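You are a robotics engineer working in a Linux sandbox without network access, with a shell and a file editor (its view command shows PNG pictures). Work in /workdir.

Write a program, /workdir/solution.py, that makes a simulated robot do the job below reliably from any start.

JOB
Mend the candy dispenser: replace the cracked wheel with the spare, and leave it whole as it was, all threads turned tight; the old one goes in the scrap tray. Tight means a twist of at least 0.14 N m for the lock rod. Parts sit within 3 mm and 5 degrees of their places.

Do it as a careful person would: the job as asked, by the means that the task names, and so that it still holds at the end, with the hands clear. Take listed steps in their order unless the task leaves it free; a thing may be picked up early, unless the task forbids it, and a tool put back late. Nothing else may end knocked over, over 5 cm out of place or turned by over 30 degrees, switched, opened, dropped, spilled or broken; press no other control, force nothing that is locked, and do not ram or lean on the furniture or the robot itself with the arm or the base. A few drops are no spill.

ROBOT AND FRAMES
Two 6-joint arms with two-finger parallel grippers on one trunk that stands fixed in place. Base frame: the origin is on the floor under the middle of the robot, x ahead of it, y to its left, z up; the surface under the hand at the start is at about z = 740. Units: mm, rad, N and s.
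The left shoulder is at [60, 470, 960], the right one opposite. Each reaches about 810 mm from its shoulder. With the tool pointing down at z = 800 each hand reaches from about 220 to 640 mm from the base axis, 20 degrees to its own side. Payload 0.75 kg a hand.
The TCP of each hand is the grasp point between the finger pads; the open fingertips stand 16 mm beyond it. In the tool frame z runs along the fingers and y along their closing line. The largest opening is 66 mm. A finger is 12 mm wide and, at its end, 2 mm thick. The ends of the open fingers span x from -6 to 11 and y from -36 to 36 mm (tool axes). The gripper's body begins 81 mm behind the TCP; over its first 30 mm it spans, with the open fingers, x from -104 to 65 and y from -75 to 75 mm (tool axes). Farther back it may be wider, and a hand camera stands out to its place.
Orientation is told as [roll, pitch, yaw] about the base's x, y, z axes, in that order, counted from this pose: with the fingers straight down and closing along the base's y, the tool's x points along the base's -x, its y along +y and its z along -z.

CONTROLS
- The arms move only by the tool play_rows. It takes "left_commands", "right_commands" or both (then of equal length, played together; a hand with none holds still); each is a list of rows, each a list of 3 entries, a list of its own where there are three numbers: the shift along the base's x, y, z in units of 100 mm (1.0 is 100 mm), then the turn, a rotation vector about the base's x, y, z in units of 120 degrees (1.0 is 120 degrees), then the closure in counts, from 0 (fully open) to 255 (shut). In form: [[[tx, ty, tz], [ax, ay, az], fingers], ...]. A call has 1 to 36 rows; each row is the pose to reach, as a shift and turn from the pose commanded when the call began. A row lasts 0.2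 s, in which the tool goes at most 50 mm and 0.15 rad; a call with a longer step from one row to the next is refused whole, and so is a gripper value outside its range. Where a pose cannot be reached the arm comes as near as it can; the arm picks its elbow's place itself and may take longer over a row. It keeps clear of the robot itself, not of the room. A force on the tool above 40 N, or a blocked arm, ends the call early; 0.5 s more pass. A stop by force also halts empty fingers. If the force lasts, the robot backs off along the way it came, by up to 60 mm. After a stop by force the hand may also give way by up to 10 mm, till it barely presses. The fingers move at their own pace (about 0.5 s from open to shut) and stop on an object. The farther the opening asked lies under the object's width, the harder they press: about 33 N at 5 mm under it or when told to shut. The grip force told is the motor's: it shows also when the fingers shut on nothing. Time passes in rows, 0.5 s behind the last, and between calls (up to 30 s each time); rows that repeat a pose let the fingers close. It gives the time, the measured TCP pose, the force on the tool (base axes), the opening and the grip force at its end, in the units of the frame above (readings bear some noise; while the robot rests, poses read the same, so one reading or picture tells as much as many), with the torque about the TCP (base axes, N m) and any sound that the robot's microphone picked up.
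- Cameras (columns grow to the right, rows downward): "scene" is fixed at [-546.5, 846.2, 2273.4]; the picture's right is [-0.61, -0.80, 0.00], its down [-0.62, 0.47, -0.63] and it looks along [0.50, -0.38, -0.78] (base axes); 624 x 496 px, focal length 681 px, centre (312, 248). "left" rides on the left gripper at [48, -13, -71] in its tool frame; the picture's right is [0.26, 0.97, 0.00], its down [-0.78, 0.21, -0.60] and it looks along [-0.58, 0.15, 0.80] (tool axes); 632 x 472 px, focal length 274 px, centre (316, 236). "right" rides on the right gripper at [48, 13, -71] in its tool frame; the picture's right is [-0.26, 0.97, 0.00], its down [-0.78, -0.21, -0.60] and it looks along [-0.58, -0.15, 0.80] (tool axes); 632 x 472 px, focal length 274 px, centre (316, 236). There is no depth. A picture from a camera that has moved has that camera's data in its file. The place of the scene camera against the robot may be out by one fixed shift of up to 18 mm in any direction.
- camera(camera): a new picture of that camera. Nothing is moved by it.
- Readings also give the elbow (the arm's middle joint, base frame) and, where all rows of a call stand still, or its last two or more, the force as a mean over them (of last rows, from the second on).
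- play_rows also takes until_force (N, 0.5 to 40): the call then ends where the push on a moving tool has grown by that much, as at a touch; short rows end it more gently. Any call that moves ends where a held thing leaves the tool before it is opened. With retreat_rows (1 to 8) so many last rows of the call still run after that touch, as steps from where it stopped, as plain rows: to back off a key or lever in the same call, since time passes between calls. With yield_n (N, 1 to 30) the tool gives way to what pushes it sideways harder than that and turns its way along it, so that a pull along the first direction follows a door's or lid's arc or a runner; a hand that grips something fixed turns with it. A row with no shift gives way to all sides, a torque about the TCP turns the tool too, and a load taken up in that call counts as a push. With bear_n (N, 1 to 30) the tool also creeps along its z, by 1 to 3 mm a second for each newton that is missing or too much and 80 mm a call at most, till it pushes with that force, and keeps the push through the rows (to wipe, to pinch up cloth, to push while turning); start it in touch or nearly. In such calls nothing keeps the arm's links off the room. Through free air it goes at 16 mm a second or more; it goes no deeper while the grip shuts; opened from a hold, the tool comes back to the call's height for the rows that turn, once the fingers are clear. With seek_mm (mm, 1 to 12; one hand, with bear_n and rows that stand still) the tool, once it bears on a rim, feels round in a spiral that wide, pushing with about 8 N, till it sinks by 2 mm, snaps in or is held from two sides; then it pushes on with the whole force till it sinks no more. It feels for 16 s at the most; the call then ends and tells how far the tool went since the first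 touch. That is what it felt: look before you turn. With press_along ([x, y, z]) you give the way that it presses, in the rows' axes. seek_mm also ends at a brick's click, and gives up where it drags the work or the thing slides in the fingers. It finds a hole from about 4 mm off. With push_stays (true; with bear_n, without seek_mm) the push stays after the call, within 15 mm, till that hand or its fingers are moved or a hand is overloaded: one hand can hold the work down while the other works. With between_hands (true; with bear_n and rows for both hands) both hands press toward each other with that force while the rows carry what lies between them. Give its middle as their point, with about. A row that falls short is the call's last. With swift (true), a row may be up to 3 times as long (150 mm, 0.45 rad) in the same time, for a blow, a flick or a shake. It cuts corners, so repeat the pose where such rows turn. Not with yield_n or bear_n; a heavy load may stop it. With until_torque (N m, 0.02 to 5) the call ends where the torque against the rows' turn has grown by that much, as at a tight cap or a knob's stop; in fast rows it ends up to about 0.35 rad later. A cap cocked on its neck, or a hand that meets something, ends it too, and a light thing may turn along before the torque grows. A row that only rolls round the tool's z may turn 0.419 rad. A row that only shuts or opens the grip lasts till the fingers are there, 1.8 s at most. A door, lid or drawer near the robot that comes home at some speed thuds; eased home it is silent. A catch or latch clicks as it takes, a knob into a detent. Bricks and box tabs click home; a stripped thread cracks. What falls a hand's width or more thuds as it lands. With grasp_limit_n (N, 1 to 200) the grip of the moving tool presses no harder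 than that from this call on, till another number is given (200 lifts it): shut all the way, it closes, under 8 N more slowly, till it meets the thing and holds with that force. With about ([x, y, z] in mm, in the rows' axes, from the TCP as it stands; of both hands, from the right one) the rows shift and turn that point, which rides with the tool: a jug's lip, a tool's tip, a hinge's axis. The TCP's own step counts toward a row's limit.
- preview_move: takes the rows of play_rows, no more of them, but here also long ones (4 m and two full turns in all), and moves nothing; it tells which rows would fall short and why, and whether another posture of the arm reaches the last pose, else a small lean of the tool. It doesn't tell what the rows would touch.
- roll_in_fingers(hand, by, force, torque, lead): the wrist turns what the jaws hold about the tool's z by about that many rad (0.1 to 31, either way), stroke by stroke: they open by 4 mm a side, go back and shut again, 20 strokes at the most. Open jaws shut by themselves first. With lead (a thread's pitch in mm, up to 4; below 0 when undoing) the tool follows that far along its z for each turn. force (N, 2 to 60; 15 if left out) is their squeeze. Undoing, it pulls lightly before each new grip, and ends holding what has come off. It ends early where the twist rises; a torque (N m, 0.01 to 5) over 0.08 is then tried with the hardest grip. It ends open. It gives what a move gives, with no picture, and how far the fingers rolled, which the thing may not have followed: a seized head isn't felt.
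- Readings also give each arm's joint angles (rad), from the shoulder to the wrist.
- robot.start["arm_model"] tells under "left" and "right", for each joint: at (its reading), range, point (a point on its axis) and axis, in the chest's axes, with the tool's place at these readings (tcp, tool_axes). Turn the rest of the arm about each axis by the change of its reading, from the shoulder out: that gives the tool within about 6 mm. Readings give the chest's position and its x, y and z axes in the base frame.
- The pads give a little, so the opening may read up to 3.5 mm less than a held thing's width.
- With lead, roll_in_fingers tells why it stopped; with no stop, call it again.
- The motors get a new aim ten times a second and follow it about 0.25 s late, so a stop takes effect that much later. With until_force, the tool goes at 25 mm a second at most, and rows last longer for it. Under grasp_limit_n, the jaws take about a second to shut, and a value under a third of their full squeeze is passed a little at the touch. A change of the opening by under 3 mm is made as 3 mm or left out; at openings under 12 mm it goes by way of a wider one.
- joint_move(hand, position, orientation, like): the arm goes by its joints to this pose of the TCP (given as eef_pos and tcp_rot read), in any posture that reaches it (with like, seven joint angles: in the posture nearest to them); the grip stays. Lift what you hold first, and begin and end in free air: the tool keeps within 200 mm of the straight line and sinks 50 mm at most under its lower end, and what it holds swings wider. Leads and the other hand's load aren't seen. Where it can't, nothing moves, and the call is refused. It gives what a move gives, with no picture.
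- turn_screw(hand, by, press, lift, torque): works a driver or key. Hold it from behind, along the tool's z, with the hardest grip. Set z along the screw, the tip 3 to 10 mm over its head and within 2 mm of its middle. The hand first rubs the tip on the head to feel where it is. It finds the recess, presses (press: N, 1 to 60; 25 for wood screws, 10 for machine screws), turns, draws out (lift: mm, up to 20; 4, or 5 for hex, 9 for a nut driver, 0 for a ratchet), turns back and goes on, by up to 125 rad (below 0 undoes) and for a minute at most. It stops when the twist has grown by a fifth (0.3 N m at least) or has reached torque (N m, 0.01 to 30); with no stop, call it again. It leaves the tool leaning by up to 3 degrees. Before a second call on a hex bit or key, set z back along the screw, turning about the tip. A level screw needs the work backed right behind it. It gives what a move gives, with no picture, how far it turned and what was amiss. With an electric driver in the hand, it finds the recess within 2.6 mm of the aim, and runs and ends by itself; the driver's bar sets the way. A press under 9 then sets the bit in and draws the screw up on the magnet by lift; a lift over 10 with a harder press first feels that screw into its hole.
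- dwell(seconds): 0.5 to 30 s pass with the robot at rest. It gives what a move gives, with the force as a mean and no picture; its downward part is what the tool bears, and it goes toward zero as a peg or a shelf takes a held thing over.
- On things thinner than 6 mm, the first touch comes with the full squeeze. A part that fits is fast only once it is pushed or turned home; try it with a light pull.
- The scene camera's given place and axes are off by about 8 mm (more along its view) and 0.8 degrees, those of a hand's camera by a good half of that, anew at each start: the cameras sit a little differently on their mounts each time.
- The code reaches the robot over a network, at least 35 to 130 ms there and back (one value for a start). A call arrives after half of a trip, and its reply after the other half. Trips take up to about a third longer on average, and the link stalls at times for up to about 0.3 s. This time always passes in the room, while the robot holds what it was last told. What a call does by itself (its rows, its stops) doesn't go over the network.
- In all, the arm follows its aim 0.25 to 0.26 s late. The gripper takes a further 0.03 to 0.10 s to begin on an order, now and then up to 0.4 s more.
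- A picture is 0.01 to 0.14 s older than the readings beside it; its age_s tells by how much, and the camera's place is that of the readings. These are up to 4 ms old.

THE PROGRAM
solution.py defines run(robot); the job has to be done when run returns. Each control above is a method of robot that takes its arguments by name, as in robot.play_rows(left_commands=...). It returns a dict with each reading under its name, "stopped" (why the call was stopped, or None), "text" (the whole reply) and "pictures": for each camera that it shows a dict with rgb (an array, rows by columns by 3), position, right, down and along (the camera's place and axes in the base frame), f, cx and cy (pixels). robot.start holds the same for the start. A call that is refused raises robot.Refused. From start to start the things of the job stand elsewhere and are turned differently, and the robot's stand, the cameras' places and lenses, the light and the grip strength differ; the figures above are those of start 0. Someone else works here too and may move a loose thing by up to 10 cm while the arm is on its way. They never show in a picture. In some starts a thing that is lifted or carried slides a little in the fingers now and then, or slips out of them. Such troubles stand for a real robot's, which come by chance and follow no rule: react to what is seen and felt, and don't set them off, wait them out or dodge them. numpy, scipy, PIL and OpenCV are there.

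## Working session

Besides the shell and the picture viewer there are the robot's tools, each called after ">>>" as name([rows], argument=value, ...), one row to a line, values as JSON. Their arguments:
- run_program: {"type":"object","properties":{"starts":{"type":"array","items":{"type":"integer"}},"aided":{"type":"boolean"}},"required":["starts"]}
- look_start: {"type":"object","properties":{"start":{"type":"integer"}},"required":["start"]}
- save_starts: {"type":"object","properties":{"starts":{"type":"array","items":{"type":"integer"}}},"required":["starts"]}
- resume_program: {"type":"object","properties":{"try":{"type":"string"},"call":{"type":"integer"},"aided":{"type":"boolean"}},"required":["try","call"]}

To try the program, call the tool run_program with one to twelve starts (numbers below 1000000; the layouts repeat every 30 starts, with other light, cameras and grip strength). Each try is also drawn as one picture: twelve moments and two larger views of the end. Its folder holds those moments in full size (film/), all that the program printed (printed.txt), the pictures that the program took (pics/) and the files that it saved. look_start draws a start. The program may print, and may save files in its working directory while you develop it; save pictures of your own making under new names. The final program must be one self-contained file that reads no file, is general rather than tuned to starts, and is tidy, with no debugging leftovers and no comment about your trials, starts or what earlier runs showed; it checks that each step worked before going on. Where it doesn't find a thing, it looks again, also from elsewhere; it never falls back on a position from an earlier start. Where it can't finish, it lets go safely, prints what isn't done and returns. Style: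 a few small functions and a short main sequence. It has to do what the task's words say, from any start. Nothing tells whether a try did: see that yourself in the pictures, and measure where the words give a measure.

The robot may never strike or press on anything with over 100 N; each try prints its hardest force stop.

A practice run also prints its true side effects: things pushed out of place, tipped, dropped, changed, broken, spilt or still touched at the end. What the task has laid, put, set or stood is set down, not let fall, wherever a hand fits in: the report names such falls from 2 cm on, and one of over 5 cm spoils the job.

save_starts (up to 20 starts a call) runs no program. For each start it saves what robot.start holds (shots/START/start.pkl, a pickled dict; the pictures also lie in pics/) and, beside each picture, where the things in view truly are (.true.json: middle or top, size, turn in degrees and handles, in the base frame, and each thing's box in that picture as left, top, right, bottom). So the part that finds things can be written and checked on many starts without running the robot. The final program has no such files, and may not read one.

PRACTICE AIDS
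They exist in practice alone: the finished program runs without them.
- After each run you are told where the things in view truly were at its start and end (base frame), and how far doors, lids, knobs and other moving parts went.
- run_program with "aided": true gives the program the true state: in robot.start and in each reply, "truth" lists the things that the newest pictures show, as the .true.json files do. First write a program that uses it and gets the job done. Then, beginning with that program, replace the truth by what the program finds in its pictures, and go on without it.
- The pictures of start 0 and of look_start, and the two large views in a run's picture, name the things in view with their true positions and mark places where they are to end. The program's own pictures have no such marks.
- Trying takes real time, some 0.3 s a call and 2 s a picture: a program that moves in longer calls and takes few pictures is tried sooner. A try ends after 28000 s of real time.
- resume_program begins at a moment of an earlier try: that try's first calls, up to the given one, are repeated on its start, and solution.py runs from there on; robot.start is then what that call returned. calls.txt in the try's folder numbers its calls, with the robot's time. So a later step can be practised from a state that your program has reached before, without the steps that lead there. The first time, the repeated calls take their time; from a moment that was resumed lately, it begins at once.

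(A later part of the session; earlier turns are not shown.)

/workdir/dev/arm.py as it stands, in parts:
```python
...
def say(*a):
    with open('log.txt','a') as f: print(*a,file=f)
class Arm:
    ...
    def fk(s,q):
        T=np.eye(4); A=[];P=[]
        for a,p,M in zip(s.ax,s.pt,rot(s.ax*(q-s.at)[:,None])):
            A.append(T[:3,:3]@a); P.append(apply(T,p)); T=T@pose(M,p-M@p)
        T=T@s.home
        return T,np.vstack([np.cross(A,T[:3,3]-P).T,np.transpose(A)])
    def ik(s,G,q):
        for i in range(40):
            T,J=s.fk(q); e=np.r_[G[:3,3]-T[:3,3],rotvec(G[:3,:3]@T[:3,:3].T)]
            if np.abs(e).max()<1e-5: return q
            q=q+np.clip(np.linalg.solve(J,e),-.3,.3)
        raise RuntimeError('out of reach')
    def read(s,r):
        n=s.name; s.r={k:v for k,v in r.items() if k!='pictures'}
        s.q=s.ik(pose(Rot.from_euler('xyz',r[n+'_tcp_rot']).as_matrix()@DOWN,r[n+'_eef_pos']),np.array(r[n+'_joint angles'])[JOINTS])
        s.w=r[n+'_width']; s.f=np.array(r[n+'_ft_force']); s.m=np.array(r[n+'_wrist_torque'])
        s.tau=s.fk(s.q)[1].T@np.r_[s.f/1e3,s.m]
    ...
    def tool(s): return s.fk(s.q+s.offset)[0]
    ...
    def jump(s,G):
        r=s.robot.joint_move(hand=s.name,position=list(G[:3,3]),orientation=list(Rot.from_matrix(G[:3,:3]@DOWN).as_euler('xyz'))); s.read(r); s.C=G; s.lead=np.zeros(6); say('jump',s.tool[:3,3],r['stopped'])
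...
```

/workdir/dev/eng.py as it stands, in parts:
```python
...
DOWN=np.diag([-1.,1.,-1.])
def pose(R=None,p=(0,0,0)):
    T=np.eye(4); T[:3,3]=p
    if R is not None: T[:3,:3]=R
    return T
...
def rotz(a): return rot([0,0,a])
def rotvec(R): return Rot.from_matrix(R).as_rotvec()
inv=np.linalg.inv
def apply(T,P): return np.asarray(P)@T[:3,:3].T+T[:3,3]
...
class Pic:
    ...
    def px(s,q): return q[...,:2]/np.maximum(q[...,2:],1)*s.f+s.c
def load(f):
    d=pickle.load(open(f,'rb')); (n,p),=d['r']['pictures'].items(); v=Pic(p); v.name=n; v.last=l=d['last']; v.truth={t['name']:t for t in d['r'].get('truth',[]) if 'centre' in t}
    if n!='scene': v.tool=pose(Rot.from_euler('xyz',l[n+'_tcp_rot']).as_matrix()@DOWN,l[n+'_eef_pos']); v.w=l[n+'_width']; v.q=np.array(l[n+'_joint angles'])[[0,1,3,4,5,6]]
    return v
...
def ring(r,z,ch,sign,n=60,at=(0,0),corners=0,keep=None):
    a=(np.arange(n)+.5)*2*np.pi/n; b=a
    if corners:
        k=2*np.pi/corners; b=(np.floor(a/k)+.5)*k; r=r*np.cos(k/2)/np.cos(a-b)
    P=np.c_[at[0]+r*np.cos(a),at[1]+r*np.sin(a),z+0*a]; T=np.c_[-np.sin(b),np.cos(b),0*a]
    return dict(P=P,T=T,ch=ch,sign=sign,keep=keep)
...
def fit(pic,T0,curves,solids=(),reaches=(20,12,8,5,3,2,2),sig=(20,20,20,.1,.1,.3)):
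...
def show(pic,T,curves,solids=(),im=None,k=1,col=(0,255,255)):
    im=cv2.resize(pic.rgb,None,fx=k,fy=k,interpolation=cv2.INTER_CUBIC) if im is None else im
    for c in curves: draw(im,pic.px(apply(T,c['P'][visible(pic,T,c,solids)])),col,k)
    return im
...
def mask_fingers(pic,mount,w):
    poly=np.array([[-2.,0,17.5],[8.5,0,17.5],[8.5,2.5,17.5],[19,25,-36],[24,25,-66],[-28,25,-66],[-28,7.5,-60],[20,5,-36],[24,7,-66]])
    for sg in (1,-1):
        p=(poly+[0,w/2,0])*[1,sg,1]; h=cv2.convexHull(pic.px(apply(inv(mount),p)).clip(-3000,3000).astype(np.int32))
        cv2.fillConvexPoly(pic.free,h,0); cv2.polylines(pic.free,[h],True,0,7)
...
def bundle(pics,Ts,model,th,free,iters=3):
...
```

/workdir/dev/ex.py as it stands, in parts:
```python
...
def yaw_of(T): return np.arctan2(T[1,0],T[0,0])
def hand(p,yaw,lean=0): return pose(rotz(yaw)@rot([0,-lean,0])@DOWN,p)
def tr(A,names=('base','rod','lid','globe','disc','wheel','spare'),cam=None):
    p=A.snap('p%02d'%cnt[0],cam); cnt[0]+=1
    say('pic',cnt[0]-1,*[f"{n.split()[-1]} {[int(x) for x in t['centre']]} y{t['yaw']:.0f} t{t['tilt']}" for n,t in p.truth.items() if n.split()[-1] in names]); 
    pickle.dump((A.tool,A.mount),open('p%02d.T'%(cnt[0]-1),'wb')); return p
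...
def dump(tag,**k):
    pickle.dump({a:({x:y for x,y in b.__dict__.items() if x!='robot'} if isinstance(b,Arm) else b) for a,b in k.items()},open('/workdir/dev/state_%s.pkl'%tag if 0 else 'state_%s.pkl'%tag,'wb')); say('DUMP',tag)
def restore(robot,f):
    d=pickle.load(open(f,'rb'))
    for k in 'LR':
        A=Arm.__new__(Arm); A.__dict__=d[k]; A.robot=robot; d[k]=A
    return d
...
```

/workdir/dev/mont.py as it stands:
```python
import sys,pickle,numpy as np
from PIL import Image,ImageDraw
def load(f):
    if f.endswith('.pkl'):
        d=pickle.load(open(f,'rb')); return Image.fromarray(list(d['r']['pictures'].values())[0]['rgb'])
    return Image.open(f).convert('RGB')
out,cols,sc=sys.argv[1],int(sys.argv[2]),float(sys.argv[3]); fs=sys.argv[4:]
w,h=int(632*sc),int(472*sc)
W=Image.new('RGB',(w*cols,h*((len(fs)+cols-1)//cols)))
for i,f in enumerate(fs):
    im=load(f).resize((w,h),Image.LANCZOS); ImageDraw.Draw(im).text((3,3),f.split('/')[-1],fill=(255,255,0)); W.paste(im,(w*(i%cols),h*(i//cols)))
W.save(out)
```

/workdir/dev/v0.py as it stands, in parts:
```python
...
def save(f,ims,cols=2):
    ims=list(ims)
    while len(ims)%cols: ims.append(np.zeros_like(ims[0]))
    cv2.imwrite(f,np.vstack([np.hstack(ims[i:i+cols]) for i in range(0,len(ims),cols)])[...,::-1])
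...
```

```bash
cd /workdir && sed 's/qerr.*\] f/f/' runs/022*/log.txt | grep -v learn | cut -c1-125 | sed 's/base \[297, 203, 802\] y-29 t0//';tail -1 runs/022*/calls.txt
```

```text
jump [ 332.5 -326.9 1039.9] None
left move [293.22 209.75 980.  ] miss [ 0.29 -0.38 -0.77  0.26  0.    0.18] f [-7.2  9.3 -4.3] w 65.9 [14.   6.1]
jaws 40 40.1 0.1 [293.72 209.59 979.22]
left move [293.22 209.75 930.  ] miss [-0.81  0.18  0.44  0.16 -0.42  0.16] f [ 1.7 -1.7  6. ] w 40.1 [14.   6.1]
pic 0
see disc [291.3  210.68 834.  ] [  0.07  -0.06 -30.15] 0.97
left move [293.1  208.28 900.  ] miss [1.44 0.73 0.24 0.1  0.21 0.19] f [ 0.6 -2.3  5.3] w 40.1 [14.   6.1]
pic 1
see disc [290.95 210.96 833.99] [  0.04  -0.04 -30.12] 0.99
left move [292.75 208.56 880.  ] miss [ 0.52 -0.39  0.36  0.12  0.22  0.12] f [ 2.2 -1.8  4.6] w 40.1 [14.   6.1]
pic 2
see disc [290.81 210.77 833.96] [  0.03  -0.05 -30.15] 0.99
left move [292.61 208.37 857.  ] miss [-0.82 -0.33  0.28  0.02  0.19  0.17] f [ 2.  -0.5  5.1] w 40.1 [14.   6.1]
pic 3  disc [302, 212, 843] y-29 t0 wheel [302, 212, 821] y-29 t0
jaws 0 21.3 32.9 [291.8  208.25 856.7 ]
pic 4  disc [302, 211, 843] y-29 t0 wheel [302, 212, 821] y-29 t0
left move [292.61 208.37 866.  ] miss [-0.36  0.45 -2.38  0.27  0.33  0.16] f [-1.   0.4 -8.6] w 21.3 [15.2  6.5]
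pic 5  disc [302, 212, 850] y-29 t0 wheel [302, 212, 821] y-29 t0
left move [292.61 208.37 880.  ] miss [-0.25  0.22  1.59  0.25  0.35  0.13] f [-0.5  0.9 -9.4] w 21.3 [15.2  6.5]
pic 6  disc [302, 212, 868] y-29 t0 wheel [302, 212, 821] y-29 t0
left move [292.61 208.37 905.  ] miss [-0.35  0.28 -0.64  0.24  0.36  0.2 ] f [-0.8 -0.3 -9.7] w 21.3 [15.2  6.5]
pic 7  disc [302, 211, 891] y-29 t0 wheel [302, 212, 821] y-29 t0
left move [292.61 208.37 940.  ] miss [0.51 0.22 1.02 0.28 0.3  0.02] f [ 0.6 -0.2 -7.6] w 21.3 [15.2  6.5]
pic 8  disc [303, 211, 927] y-29 t0 wheel [302, 212, 821] y-29 t0
STOPPED stopped in row 6 (left hand): the held thing left the tool; the commanded pose is now the measured one
left move [400.  90. 940.] miss [-6.92 10.48 -6.81  0.81  0.92 -0.02] f [ 10.  -10.7   2.2] w 0.0 [15.2  6.5]
pic 9  disc [370, 118, 749] y-21 t0 wheel [302, 212, 821] y-29 t0
left move [400.  90. 790.] miss [-2.63  2.78  7.02 -0.4  -0.61 -0.05] f [ 1.4 -1.   3.9] w 0.0 [15.2  6.5]
pic 10  disc [370, 118, 749] y-21 t0 wheel [302, 212, 821] y-29 t0
left move [400.  90. 770.] miss [-0.87  1.01 -2.13 -0.16 -0.07 -0.16] f [-10.7  12.4   2.6] w 0.0 [15.2  6.5]
pic 11  disc [370, 118, 749] y-21 t0 wheel [302, 212, 821] y-29 t0
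left move [400.   90.  762.5] miss [-0.06  0.21  0.92  0.03  0.07 -0.16] f [-10.4  12.    4.4] w 0.0 [15.2  6.5]
pic 12  disc [370, 118, 749] y-21 t0 wheel [302, 212, 821] y-29 t0
jaws 40 40.1 0.1 [399.42  89.68 763.4 ]
left move [400.  90. 800.] miss [ 1.29 -1.72 -0.74 -0.28  0.09  0.01] f [-2.6  1.9 -6.8] w 40.1 [15.2  6.5]
pic 13  disc [370, 118, 749] y-21 t0 wheel [302, 212, 821] y-29 t0
left move [400.  90. 850.] miss [-0.48 -0.12  1.34 -0.21  0.18 -0.06] f [-1.7  1.1 -7.6] w 40.1 [15.2  6.5]
pic 14  disc [370, 118, 749] y-21 t0 wheel [302, 212, 821] y-29 t0
left move [400.  90. 940.] miss [ 2.29 -2.14 -0.02 -0.37  0.2  -0.22] f [-1.8  1.8 -7.8] w 40.1 [15.2  6.5]
pic 15  disc [370, 118, 749] y-21 t0 wheel [302, 212, 821] y-29 t0
left move [292.61 208.37 940.  ] miss [-0.01 -0.49 11.16 -1.32 -0.72 -0.1 ] f [ 8.7 -9.1  0.8] w 40.1 [15.2  6.5]
pic 16  disc [370, 118, 749] y-21 t0 wheel [302, 212, 821] y-29 t0
left move [292.61 208.37 900.  ] miss [-2.39  2.93 -2.36  0.34  0.14 -0.06] f [ 1.3 -1.4  5.8] w 40.1 [15.2  6.5]
pic 17  disc [370, 118, 749] y-21 t0 wheel [302, 212, 821] y-29 t0
left move [292.61 208.37 880.  ] miss [-0.12  0.24 -0.71  0.32  0.25 -0.04] f [ 1.9 -0.8  4.9] w 40.1 [15.2  6.5]
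pic 18  disc [370, 118, 749] y-21 t0 wheel [302, 212, 821] y-29 t0
DUMP a
left move [292.61 208.37 837.  ] miss [-1.1   1.04  0.24  0.32  0.17  0.04] f [ 2.1 -1.5  3.9] w 40.1 [15.2  6.5]
pic 19  disc [370, 118, 749] y-21 t0 wheel [302, 212, 821] y-29 t0
jaws 0 21.3 33.0 [291.51 209.51 837.04]
pic 20  disc [370, 118, 749] y-21 t0 wheel [302, 212, 821] y-29 t0
left move [292.61 208.37 846.  ] miss [-0.64  0.72 -1.94  0.45  0.28  0.02] f [-2.6  3.1 -8.4] w 21.3 [16.1  6.9]
pic 21  disc [370, 118, 749] y-21 t0 wheel [303, 211, 828] y-29 t0
left move [292.61 208.37 860.  ] miss [-0.63  0.68 -0.44  0.95  0.67  0.11] f [-3.3  3.6 -9.7] w 21.3 [16.1  6.9]
pic 22  disc [370, 118, 749] y-21 t0 wheel [303, 211, 843] y-29 t1
left move [292.61 208.37 880.  ] miss [ 0.08  0.44 -2.76  0.52  0.38  0.14] f [ -4.    4.9 -11. ] w 21.3 [16.1  6.9]
pic 23  disc [370, 118, 749] y-21 t0 wheel [303, 211, 861] y-29 t0
left move [292.61 208.37 905.  ] miss [ 3.45 -3.63  4.46 -0.58 -0.37  0.03] f [-0.9  1.  -7.7] w 21.3 [16.1  6.9]
pic 24  disc [370, 118, 749] y-21 t0 wheel [307, 206, 893] y-29 t1
left move [292.61 208.37 940.  ] miss [ 0.26 -1.13  0.21 -0.52 -0.44 -0.13] f [-0.1  0.2 -8.7] w 21.3 [16.1  6.9]
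pic 25  disc [370, 118, 749] y-21 t0 wheel [304, 209, 924] y-29 t1
left move [280.  50. 940.] miss [-1.36  1.57 -7.73  0.81 -0.08  0.33] f [-6.8 15.  -3.9] w 21.3 [16.1  6.9]
pic 26  disc [370, 118, 749] y-21 t0 wheel [290, 53, 915] y-29 t1
left move [280.  50. 790.] miss [-0.41  3.38 -0.97  0.34 -0.06  0.54] f [ 0.1 -1.2  3.9] w 21.3 [16.1  6.9]
pic 27  disc [370, 118, 749] y-21 t0 wheel [291, 56, 772] y-29 t0
left move [280.  50. 775.] miss [ 0.34  0.26 -0.35 -0.26 -0.13  0.15] f [-5.1 11.6  2.5] w 21.3 [16.1  6.9]
pic 28  disc [370, 118, 749] y-21 t0 wheel [292, 52, 758] y-29 t0
left move [280.   50.  766.5] miss [ 0.48 -0.84  1.62 -0.39 -0.24  0.16] f [-3.1  5.3  4. ] w 21.3 [16.1  6.9]
pic 29  disc [370, 118, 749] y-21 t0 wheel [292, 51, 751] y-29 t1
jaws 40 40.3 0.1 [279.65  49.44 766.27]
left move [280.  50. 800.] miss [-0.07 -0.83  0.95 -0.17 -0.05  0.23] f [-0.6  0.3 -7.3] w 40.3 [16.1  6.9]
pic 30  disc [370, 118, 749] y-21 t0 wheel [292, 51, 751] y-29 t0
left move [280.  50. 850.] miss [ 0.43 -1.32  0.22 -0.1   0.06  0.27] f [-0.6  1.4 -8.5] w 40.3 [16.1  6.9]
pic 31  disc [370, 118, 749] y-21 t0 wheel [292, 51, 751] y-29 t0
left move [280.  50. 940.] miss [ 0.76 -1.88 -0.04 -0.13  0.12  0.11] f [-1.5  0.9 -7.7] w 40.3 [16.1  6.9]
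pic 32  disc [370, 118, 749] y-21 t0 wheel [292, 51, 751] y-29 t0
left move [292.61 208.37 940.  ] miss [-0.17 -1.28  8.65 -1.09  0.31  0.25] f [  8.3 -10.4   1.1] w 40.3 [16.1  6.9]
pic 33  disc [370, 118, 749] y-21 t0 wheel [292, 51, 751] y-29 t0
left move [292.61 208.37 900.  ] miss [-2.7   3.11 -2.28  0.16  0.17 -0.18] f [ 2.3 -2.3  5.8] w 40.3 [16.1  6.9]
pic 34  disc [370, 118, 749] y-21 t0 wheel [292, 51, 751] y-29 t0
DUMP c
265 360.7 s camera
```

```bash
cd /workdir && sed -n 208,214p runs/022*/calls.txt; cat > solution.py <<'E'
import sys; sys.path.insert(0,'/workdir/dev')
from ex import *
def run(robot):
    d=restore(robot,'/workdir/runs/021_start0/state_c.pkl'); L=d['L']
    for n in (20,20,10,10,4,4,4,4):
        d['s']=s=-d.get('s',-1)
        r=robot.play_rows(left_commands=[[[s*1.07*i/n,-s*1.18*i/n,0],[0,0,0],255] for i in range(1,n+1)]); L.read(r)
        say(n,r['clock'],r['stopped'],r['left_width'],r['left_eef_pos']); tr(L,('disc',))
        if r['stopped']: say(r['text'][-300:]); break
E
python dev/mont.py dev/m.png 3 .85 runs/022*/p{04,08,18,20,24,34}.pkl
```

```text
208 289.2 s play_rows
209 289.2 s camera
210 291.9 s play_rows
211 291.9 s camera
212 294.1 s play_rows
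213 294.1 s camera
214 296.8 s play_rows
```

>>> resume_program(try="022_start0", call=211, aided=true)

```text
start 0: the program ran to its end; ended at 313 s after 16 calls; force stops 0; side effects: sm brush is still touched; picture: runs/023_start0/film.png
truly, at the start (base frame, mm): candy dispenser base middle [297.0, 203.0, 802.0], turned -29.0 degrees; spare middle [267.0, -77.0, 751.0], turned 164.0 degrees; brush disc middle [302.0, 212.0, 843.0], turned -29.0 degrees; candy dispenser globe middle [302.0, 212.0, 876.0], turned -29.0 degrees; candy dispenser lid middle [302.0, 212.0, 926.0], turned -29.0 degrees; lock rod middle [302.0, 212.0, 908.0], turned -29.0 degrees; cracked wheel middle [302.0, 212.0, 821.0], turned -29.0 degrees; scrap tray top [462.0, -177.0, 744.0], turned -106.0 degrees; leaflet middle [561.0, 453.0, 873.0], turned -74.0 degrees; scrap tray middle [462.0, -177.0, 753.0], turned -106.0 degrees
truly, at the end (base frame, mm): candy dispenser base middle [297.0, 203.0, 802.0], turned -29.0 degrees; spare middle [267.0, -77.0, 751.0], turned 164.0 degrees; brush disc middle [307.0, 208.0, 925.0], turned -29.0 degrees; candy dispenser globe middle [318.0, 552.0, 782.0], turned 37.0 degrees; candy dispenser lid middle [309.0, 401.0, 754.0], turned -29.0 degrees; lock rod middle [310.0, 401.0, 790.0], turned 150.0 degrees; cracked wheel middle [302.0, 212.0, 821.0], turned -29.0 degrees; scrap tray top [462.0, -177.0, 744.0], turned -106.0 degrees; scrap tray middle [462.0, -177.0, 753.0], turned -106.0 degrees; leaflet middle [561.0, 453.0, 873.0], turned -74.0 degrees
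```

```bash
cd /workdir && cat runs/023*/log.txt
```

```text
20 296.6 None 21.3 [410.4, 83.2, 947.8]
pic 0 disc [412, 93, 934] y-30 t1
20 301.2 None 21.3 [304.7, 197.8, 943.9]
pic 1 disc [306, 208, 930] y-29 t0
10 303.9 None 21.3 [409.7, 84.8, 948.4]
pic 2 disc [411, 94, 935] y-30 t1
10 306.6 None 21.3 [303.9, 198.2, 943.9]
pic 3 disc [304, 209, 930] y-30 t0
4 308.1 None 21.3 [408.5, 85.0, 948.0]
pic 4 disc [411, 94, 934] y-30 t1
4 309.6 None 21.3 [307.4, 194.9, 943.5]
pic 5 disc [308, 206, 925] y-29 t1
4 311.1 None 21.3 [409.2, 83.9, 946.2]
pic 6 disc [411, 93, 928] y-30 t0
4 312.6 None 21.3 [306.8, 197.0, 943.7]
pic 7 disc [307, 208, 925] y-29 t0
```

View /workdir/dev/m.png

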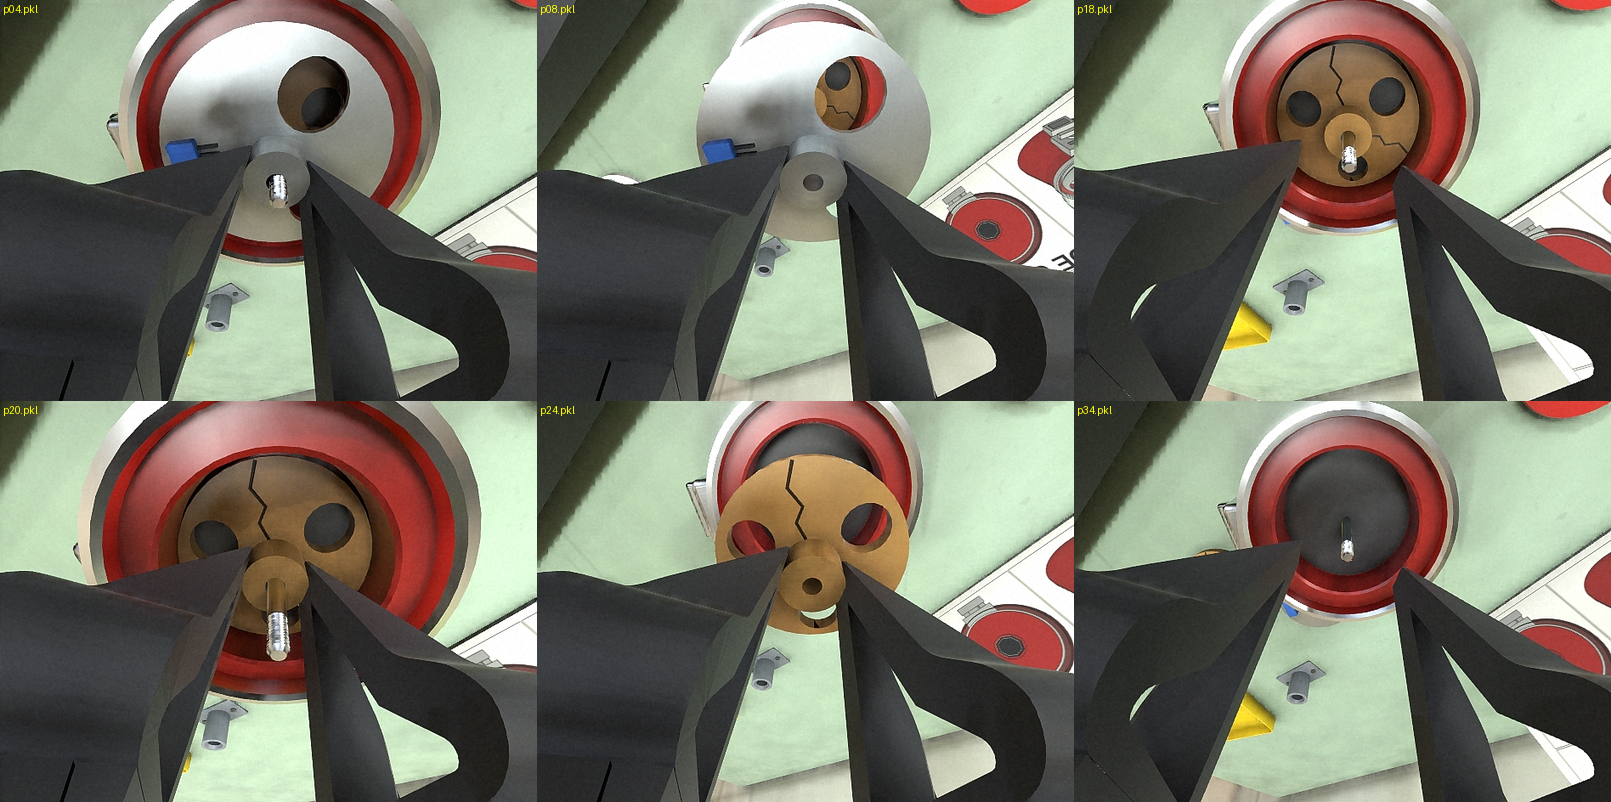

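```bash
cd /workdir
cd dev && cat > t13.py <<'E'
from ex import *
def model(t):
    return ([ring(t['rw'],94,'red',-1,90,keep='near'),ring(t['rw'],94,'max',-1,90,keep='far'),ring(t['rw'],t['zf'],'red',-1,90,keep='far'),ring(t['ri'],t['zi'],'red',1,90),ring(t['rj'],103.85,'any',0,90),ring(57.53,103.85,'any',0,90)],[])
th=dict(rw=41,zf=70,ri=53,zi=94,rj=54)
pics=[];Ts=[]
for i in (17,18,33,34):
    f='../runs/022_start0/p%02d'%i
    p=load(f+'.pkl'); tool,mount=pickle.load(open(f+'.T','rb')); mask_fingers(p,mount,p.w)
    W=pose(rotz(np.radians(-30)),[290.9,210.8,740]); T=inv(tool@mount)@W
    T,i=fit(p,T,*model(th),(5,3,2,2),sig=(1,1,.3,.002,.002,.002)); pics.append(p);Ts.append(T); p.cam=tool@mount; X=p.cam@T; print(i['share'],X[:3,3],np.degrees(rotvec(X[:3,:3])))
th=bundle(pics,Ts,model,th,list(th),4)
ims=[]
for p,T in zip(pics,Ts):
    X=p.cam@T; print(X[:3,3],np.degrees(rotvec(X[:3,:3])))
    k=2.5; im=cv2.resize(p.rgb,None,fx=k,fy=k,interpolation=cv2.INTER_CUBIC)
    show(p,T,*model(th),im,k); show(p,T,[ring(3,124,'lum',0,12)],[],im,k,(255,0,255))
    im=cv2.copyMakeBorder(im,300,300,300,300,0);u=(p.px(apply(T,[0,0,100]))*k).astype(int)+300; ims.append(im[u[1]-380:u[1]+300,u[0]-380:u[0]+380])
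save('m.png',ims[1::2],2)
E
python t13.py
```

```text
0.41260744985673353 [291.   210.74 739.9 ] [  0.02   0.   -30.  ]
0.3887147335423197 [290.93 210.54 739.95] [ -0.  -0. -30.]
0.6136919315403423 [290.64 211.24 739.74] [  0.01   0.04 -30.  ]
0.4714285714285714 [290.85 210.65 739.72] [  0.02   0.05 -30.  ]
{'rw': '40.62+-0.01', 'zf': '69.34+-0.10', 'ri': '53.29+-0.03', 'zi': '92.85+-0.10', 'rj': '54.62+-0.02'} med 0.3
[290.73 210.78 739.84] [ -0.05   0.17 -29.93]
[291.04 210.48 739.79] [ -0.12  -0.24 -29.94]
[290.34 211.15 740.16] [ -0.1    0.37 -29.86]
[290.82 210.44 739.75] [ -0.18   0.06 -29.8 ]
```

View /workdir/dev/m.png

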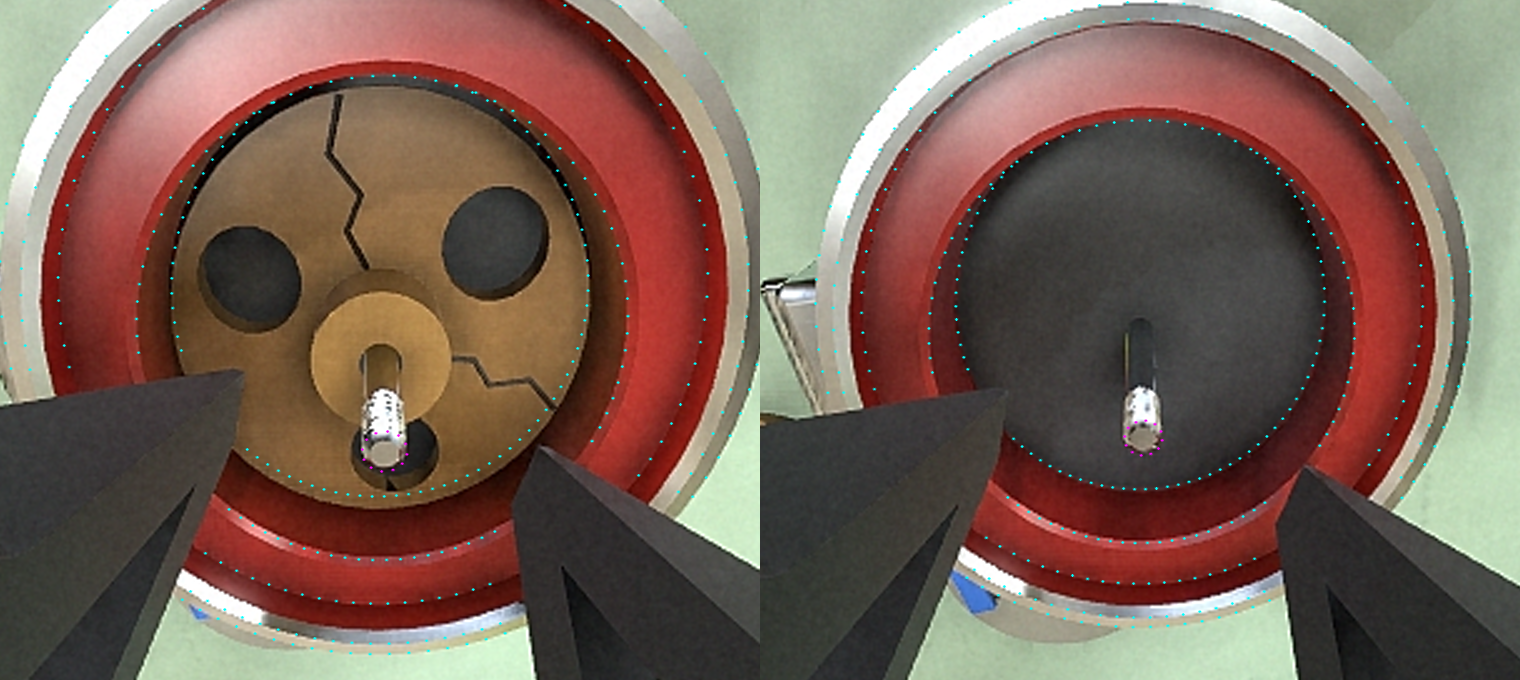

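```bash
cd /workdir/dev && sed -i "s/^    return (\[ring(t\['rw'\],94.*/    return ([ring(t['rw'],t['zf'],'red',-1,90,keep='far'),ring(t['ri'],t['zi'],'red',1,90),ring(t['rw'],t['zw'],'red',-1,90,keep='near'),ring(57.53,103.85,'any',0,90)],[])/; s/^th=dict.*/th=dict(rw=40.5,zf=70,ri=53.5,zi=102,zw=92)/; s/(17,18,33,34)/(33,34)/" t13.py && python t13.py
cat > t14.py <<'E'
from ex import *
def belly(eye,R,z0,rho,n=90):
    c=ring(1,0,'green',-1,n); u=c['P'][:,:2]; dx=u@eye[:2]-(R-rho); dz=eye[2]-z0
    a=np.arctan2(dz,dx)-np.arccos(rho/np.hypot(dx,dz)); ok=np.abs(a)<.6
    c['P']=np.c_[u*(R-rho+rho*np.cos(a))[:,None],z0+rho*np.sin(a)][ok]; c['T']=c['T'][ok]; return c
ims=[]
for i in (18,19,21,22):
    f='../runs/021_start0/p%02d'%i
    p=load(f+'.pkl'); tool,mount=pickle.load(open(f+'.T','rb')); mask_fingers(p,mount,p.w); p.ch['green']=p.a[...,0]
    if i==18: c=apply(hand([299.3,599.8,740],yaw_of(tool@pose(DOWN))),[3,-49.6,0]); print(c)
    W=pose(None,c); T=inv(tool@mount)@W
    cs=[ring(47.5,0,'green',1,90),belly(inv(T)[:3,3],63,40,40),ring(51.5,84,'green',-1,90)]
    k=3; im=cv2.resize(np.clip((p.rgb-120.)*2.2,0,255).astype(np.uint8),None,fx=k,fy=k,interpolation=cv2.INTER_CUBIC)
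    show(p,T,cs,[],im,k,(255,0,255))
    im=cv2.copyMakeBorder(im,400,400,400,400,0);u=(p.px(apply(T,[0,0,45]))*k).astype(int)+400; ims.append(im[u[1]-380:u[1]+380,u[0]-400:u[0]+400])
save('m.png',ims,2)
E
python t14.py
```

```text
0.6219512195121951 [290.78 211.16 739.88] [ -0.01   0.01 -30.  ]
0.6454545454545455 [290.87 210.7  739.68] [ -0.01   0.01 -30.  ]
{'rw': '40.71+-0.05', 'zf': '68.54+-0.19', 'ri': '52.68+-0.04', 'zi': '101.33+-0.12', 'zw': '88.83+-1.50'} med 0.13
[291.19 210.86 739.98] [ -0.1   -0.21 -30.02]
[291.5  210.28 739.8 ] [ -0.14  -0.37 -30.01]
[304.94 550.43 740.  ]
```

View /workdir/dev/m.png

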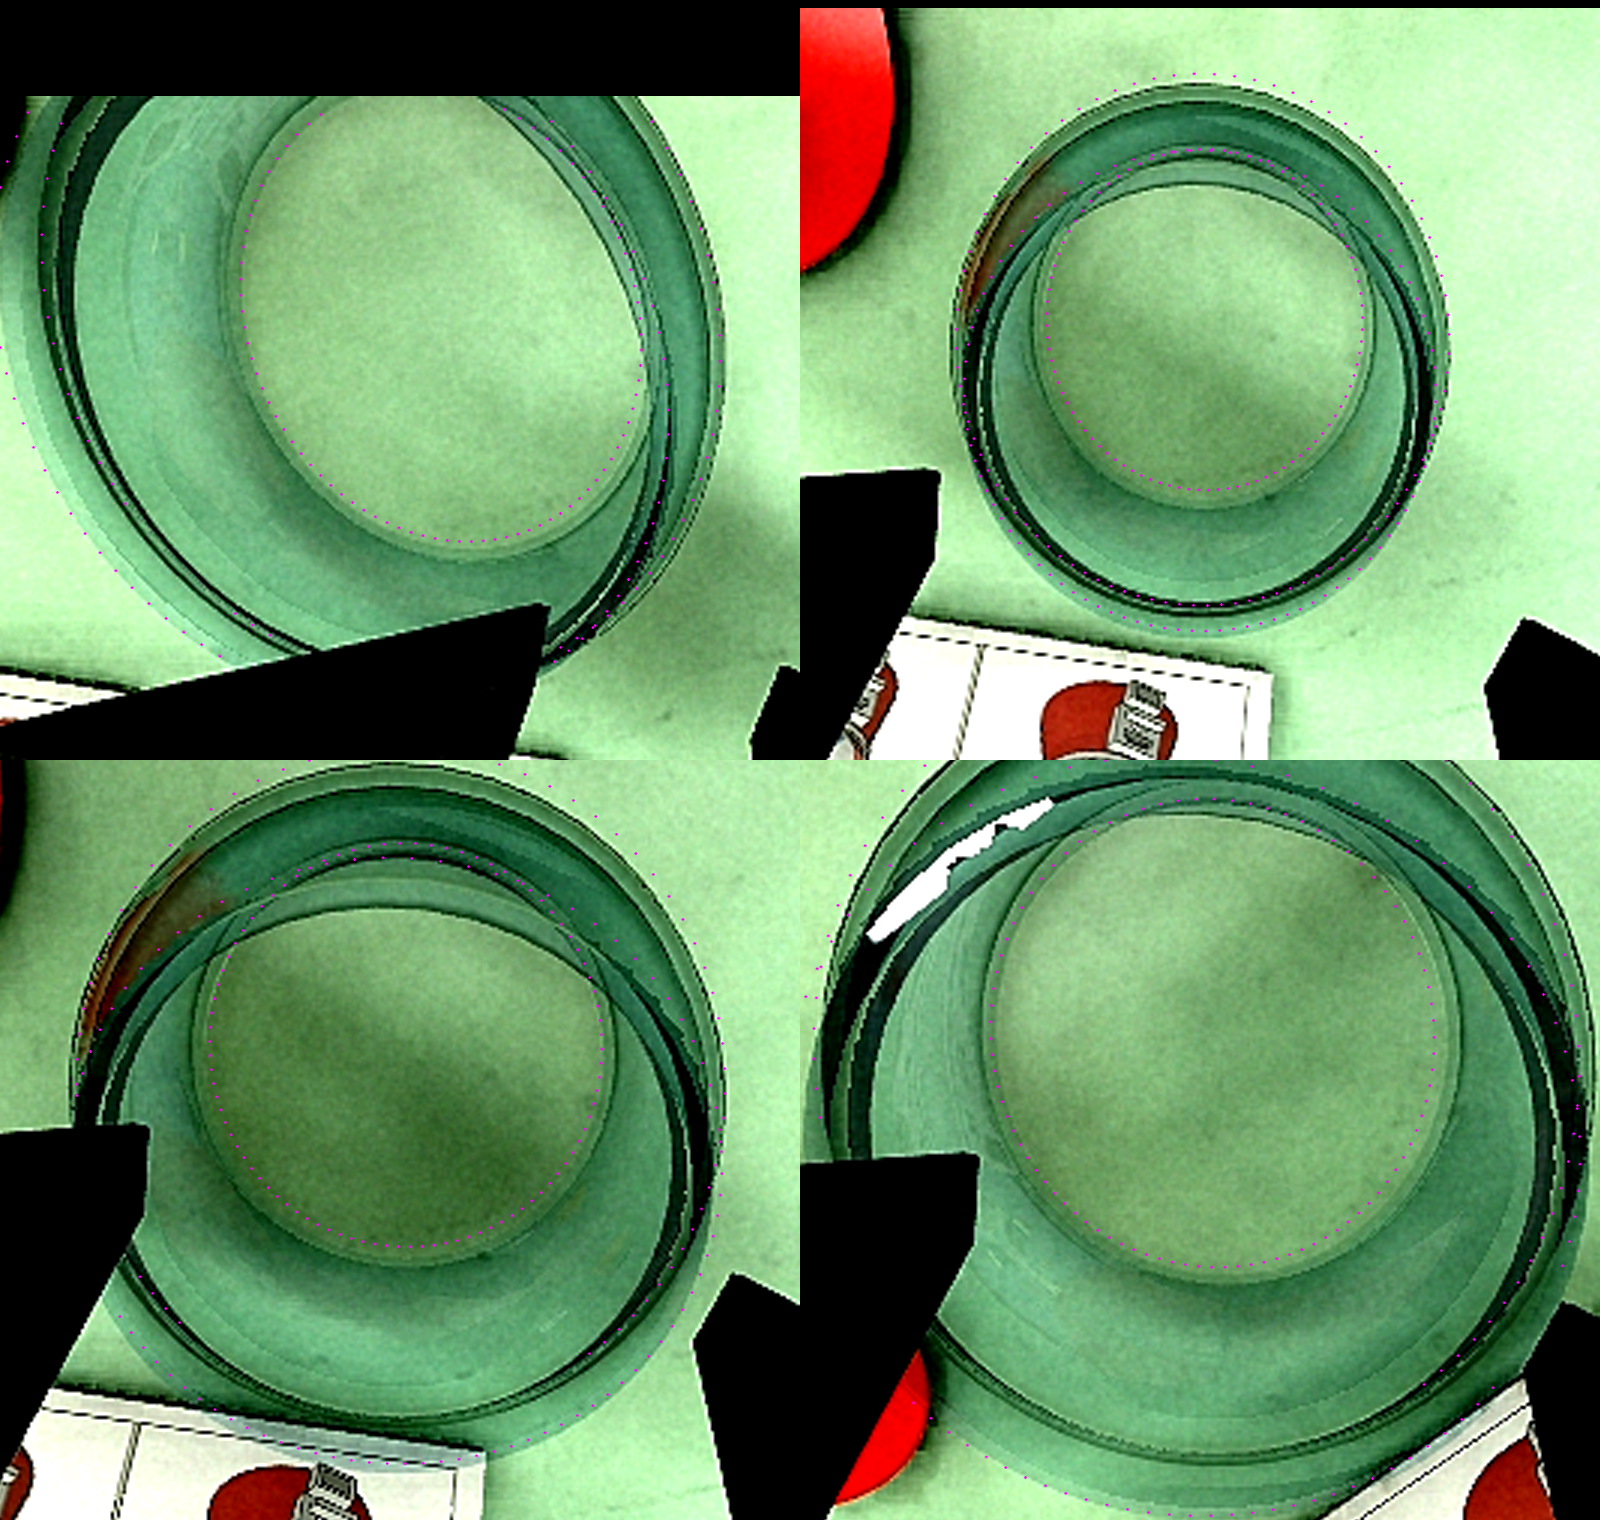

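```bash
cd /workdir && cat > solution.py <<'E'
import sys; sys.path.insert(0,'/workdir/dev')
from ex import *
def run(robot):
    L=Arm(robot,'left'); R=Arm(robot,'right'); D=[]
    rng=np.random.default_rng(int(robot.start['left_eef_pos'][0]*10))
    R.jump(hand([300,-560,1060],0)); L.jump(hand([300,330,1080],-.5))
    for A,sy in ((L,470),(R,-470)):
        for i in range(45):
            if i%5==0:
                r=rng.uniform(250,560); az=rng.uniform(-.9,-.7) if A is L else rng.uniform(-.2,.3); z=rng.uniform(1010,1040) if A is L else rng.uniform(840,960)
                r=min(r,510) if A is L else r
                p=np.array([60+r*np.cos(az),sy+r*np.sin(az),z]); yw=az+rng.uniform(-.8,.8); G=hand(p,yw)
            else: G=hand(p+[0,0,[0,15,30,15,0][i%5]],yw)
            T=A.C; d=G[:3,3]-T[:3,3]; v=rotvec(G[:3,:3]@T[:3,:3].T); n=int(np.ceil(max(np.linalg.norm(d)/40,np.linalg.norm(v)/.12,2)))
            fr=list(np.arange(1,n)/n)+[1-.4/n,1-.12/n,1,1,1]; q0=A.q
            r_=robot.play_rows(**{A.name+'_commands':[[list(d*a/100),list(v*a/np.radians(120)),0] for a in fr]}); A.read(r_); A.C=G
            if r_['stopped']: say(r_['stopped']); break
            D.append((A.name,i%5,q0,A.q,A.ik(G,A.q),A.tau))
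        if A is L: L.jump(hand([300,330,1080],-.5))
    pickle.dump(D,open('D.pkl','wb'))
E
```

```text
(no output)
```

>>> run_program(starts=[0,13,19], aided=true)

```text
start 0: the program ran to its end; ended at 183 s after 93 calls; force stops 0; side effects: none; picture: runs/024_start0/film.png
truly, at the start (base frame, mm): candy dispenser base middle [297.0, 203.0, 802.0], turned -29.0 degrees; spare middle [267.0, -77.0, 751.0], turned 164.0 degrees; brush disc middle [302.0, 212.0, 843.0], turned -29.0 degrees; candy dispenser globe middle [302.0, 212.0, 876.0], turned -29.0 degrees; candy dispenser lid middle [302.0, 212.0, 926.0], turned -29.0 degrees; lock rod middle [302.0, 212.0, 908.0], turned -29.0 degrees; cracked wheel middle [302.0, 212.0, 821.0], turned -29.0 degrees; scrap tray top [462.0, -177.0, 744.0], turned -106.0 degrees; leaflet middle [561.0, 453.0, 873.0], turned -74.0 degrees; scrap tray middle [462.0, -177.0, 753.0], turned -106.0 degrees
truly, at the end (base frame, mm): candy dispenser base middle [297.0, 203.0, 802.0], turned -29.0 degrees; spare middle [267.0, -77.0, 751.0], turned 164.0 degrees; brush disc middle [302.0, 212.0, 843.0], turned -29.0 degrees; candy dispenser globe middle [302.0, 212.0, 876.0], turned -29.0 degrees; candy dispenser lid middle [302.0, 212.0, 926.0], turned -29.0 degrees; lock rod middle [302.0, 212.0, 908.0], turned -29.0 degrees; scrap tray top [462.0, -177.0, 744.0], turned -106.0 degrees; leaflet middle [561.0, 453.0, 873.0], turned -74.0 degrees; scrap tray middle [462.0, -177.0, 753.0], turned -106.0 degrees

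start 13: the program ran to its end; ended at 179 s after 93 calls; force stops 0; side effects: none; picture: runs/024_start13/film.png
truly, at the start (base frame, mm): candy dispenser base middle [327.0, 176.0, 802.0], turned -98.0 degrees; spare middle [310.0, -113.0, 751.0], turned -127.0 degrees; brush disc middle [338.0, 174.0, 843.0], turned -98.0 degrees; candy dispenser globe middle [338.0, 174.0, 876.0], turned -98.0 degrees; candy dispenser lid middle [338.0, 174.0, 926.0], turned -98.0 degrees; lock rod middle [338.0, 174.0, 908.0], turned -98.0 degrees; cracked wheel middle [338.0, 174.0, 821.0], turned -98.0 degrees; scrap tray top [478.0, -278.0, 744.0], turned -61.0 degrees; scrap tray middle [478.0, -278.0, 753.0], turned -61.0 degrees
truly, at the end (base frame, mm): candy dispenser base middle [327.0, 176.0, 802.0], turned -98.0 degrees; spare middle [310.0, -113.0, 751.0], turned -127.0 degrees; brush disc middle [338.0, 174.0, 843.0], turned -98.0 degrees; candy dispenser globe middle [338.0, 174.0, 876.0], turned -98.0 degrees; candy dispenser lid middle [338.0, 174.0, 926.0], turned -98.0 degrees; lock rod middle [338.0, 174.0, 908.0], turned -98.0 degrees; scrap tray top [478.0, -278.0, 744.0], turned -61.0 degrees; scrap tray middle [478.0, -278.0, 753.0], turned -61.0 degrees

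start 19: the program ran to its end; ended at 180 s after 93 calls; force stops 0; side effects: none; picture: runs/024_start19/film.png
truly, at the start (base frame, mm): candy dispenser base middle [283.0, 243.0, 802.0], turned -110.0 degrees; spare middle [312.0, -77.0, 751.0], turned 62.0 degrees; brush disc middle [293.0, 240.0, 843.0], turned -110.0 degrees; candy dispenser globe middle [293.0, 240.0, 876.0], turned -110.0 degrees; candy dispenser lid middle [293.0, 240.0, 926.0], turned -110.0 degrees; lock rod middle [293.0, 240.0, 908.0], turned -110.0 degrees; cracked wheel middle [293.0, 240.0, 821.0], turned -110.0 degrees; scrap tray top [506.0, -98.0, 744.0], turned -107.0 degrees
truly, at the end (base frame, mm): candy dispenser base middle [283.0, 243.0, 802.0], turned -110.0 degrees; spare middle [312.0, -77.0, 751.0], turned 62.0 degrees; brush disc middle [293.0, 240.0, 843.0], turned -110.0 degrees; candy dispenser globe middle [293.0, 240.0, 876.0], turned -110.0 degrees; candy dispenser lid middle [293.0, 240.0, 926.0], turned -110.0 degrees; lock rod middle [293.0, 240.0, 908.0], turned -110.0 degrees; cracked wheel middle [293.0, 240.0, 821.0], turned -110.0 degrees; scrap tray top [506.0, -98.0, 744.0], turned -107.0 degrees; scrap tray middle [506.0, -98.0, 753.0], turned -107.0 degrees
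```

```bash
cd /workdir/dev && cat > t15.py <<'E'
from ex import *
class Rb: pass
for s in (0,13,19):
    rb=Rb(); rb.start=pickle.load(open(f'../shots/{s}/start.pkl','rb')); D=pickle.load(open(f'../runs/024_start{s}/D.pkl','rb'))
    for n in ('left','right'):
        A=Arm(rb,n); d=[x for x in D if x[0]==n]
        q0=np.array([x[2] for x in d]); q=np.array([x[3] for x in d]); c=np.array([x[4] for x in d]); e=(c-q)*1e3; dq=q-q0
        J=np.array([A.fk(x)[1] for x in q]); lev=J[:,2]
        out=''
        for j in range(6):
            for sg in (1,-1):
                m=sg*dq[:,j]>.01
                if j in(1,2):
                    X=np.c_[np.ones(m.sum()),(np.abs(lev[m,j])-[0,400,280][j])/100]; b=np.linalg.lstsq(X,e[m,j],rcond=None)[0]; out+=f' j{j}{"+-"[sg<0]} {b[0]:.1f} {b[1]:+.1f} ({(e[m,j]-X@b).std():.1f})'
                else: out+=f' j{j}{"+-"[sg<0]} {e[m,j].mean():.1f}({e[m,j].std():.1f})'
        print(s,n[0],out)
print(lev[:3])
E
python t15.py
```

```text
0 l  j0+ 1.8(2.6) j0- -3.5(0.5) j1+ -1.1 -5.1 (2.1) j1- -38.5 -9.2 (0.7) j2+ 10.3 -58.9 (4.5) j2- -10.5 -29.4 (3.7) j3+ nan(nan) j3- nan(nan) j4+ 3.3(3.7) j4- -3.3(4.4) j5+ 5.1(3.2) j5- -4.7(1.6)
0 r  j0+ 1.8(0.6) j0- -2.7(1.8) j1+ -1.8 -2.1 (2.1) j1- -41.1 -9.1 (1.5) j2+ 1.3 -1.8 (2.6) j2- -12.7 -4.9 (3.2) j3+ nan(nan) j3- nan(nan) j4+ 4.2(2.7) j4- -4.6(3.5) j5+ 3.1(1.9) j5- -7.2(1.0)
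13 l  j0+ 2.9(1.5) j0- -3.1(1.2) j1+ -3.1 -2.5 (1.9) j1- -36.1 -6.6 (1.7) j2+ -4.4 +48.1 (4.1) j2- -21.3 +61.7 (2.4) j3+ nan(nan) j3- nan(nan) j4+ 4.5(2.5) j4- -3.7(3.9) j5+ 3.7(4.9) j5- -4.9(0.7)
13 r  j0+ 2.2(1.8) j0- -2.3(0.4) j1+ -2.2 -2.3 (2.3) j1- -39.5 -10.0 (1.7) j2+ 1.5 +11.9 (3.6) j2- -15.7 -10.5 (3.0) j3+ nan(nan) j3- nan(nan) j4+ 3.3(3.6) j4- -3.7(2.5) j5+ 5.9(0.9) j5- -3.0(2.9)
19 l  j0+ 0.7(1.0) j0- -1.1(3.6) j1+ -2.1 -4.2 (4.5) j1- -35.3 -6.8 (0.6) j2+ 1.6 +16.6 (4.0) j2- -6.4 -63.4 (5.3) j3+ nan(nan) j3- nan(nan) j4+ 3.2(3.4) j4- -4.7(3.5) j5+ 6.3(4.0) j5- -5.2(2.9)
19 r  j0+ 2.4(1.9) j0- -2.3(2.8) j1+ -1.9 -2.1 (1.5) j1- -39.5 -11.0 (2.1) j2+ 2.0 +0.2 (4.0) j2- -13.7 +4.2 (3.8) j3+ nan(nan) j3- nan(nan) j4+ 5.0(3.3) j4- -3.3(3.3) j5+ 2.5(3.4) j5- -2.2(3.6)
[[  -0.   -306.61 -273.     -0.38    0.5    -0.  ]
 [  -0.   -302.69 -268.83   -0.23    5.64   -0.  ]
 [  -0.   -303.58 -270.84   -0.42    8.6    -0.  ]]/workdir/dev/t15.py:15: RuntimeWarning: Mean of empty slice.
  else: out+=f' j{j}{"+-"[sg<0]} {e[m,j].mean():.1f}({e[m,j].std():.1f})'
numpy/_core/_methods.py:144: RuntimeWarning: invalid value encountered in scalar divide
  ret = ret.dtype.type(ret / rcount)
numpy/_core/_methods.py:222: RuntimeWarning: Degrees of freedom <= 0 for slice
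  ret = _var(a, axis=axis, dtype=dtype, out=out, ddof=ddof,
numpy/_core/_methods.py:180: RuntimeWarning: invalid value encountered in divide
  arrmean = um.true_divide(arrmean, div, out=arrmean,
numpy/_core/_methods.py:214: RuntimeWarning: invalid value encountered in scalar divide
  ret = ret.dtype.type(ret / rcount)
```

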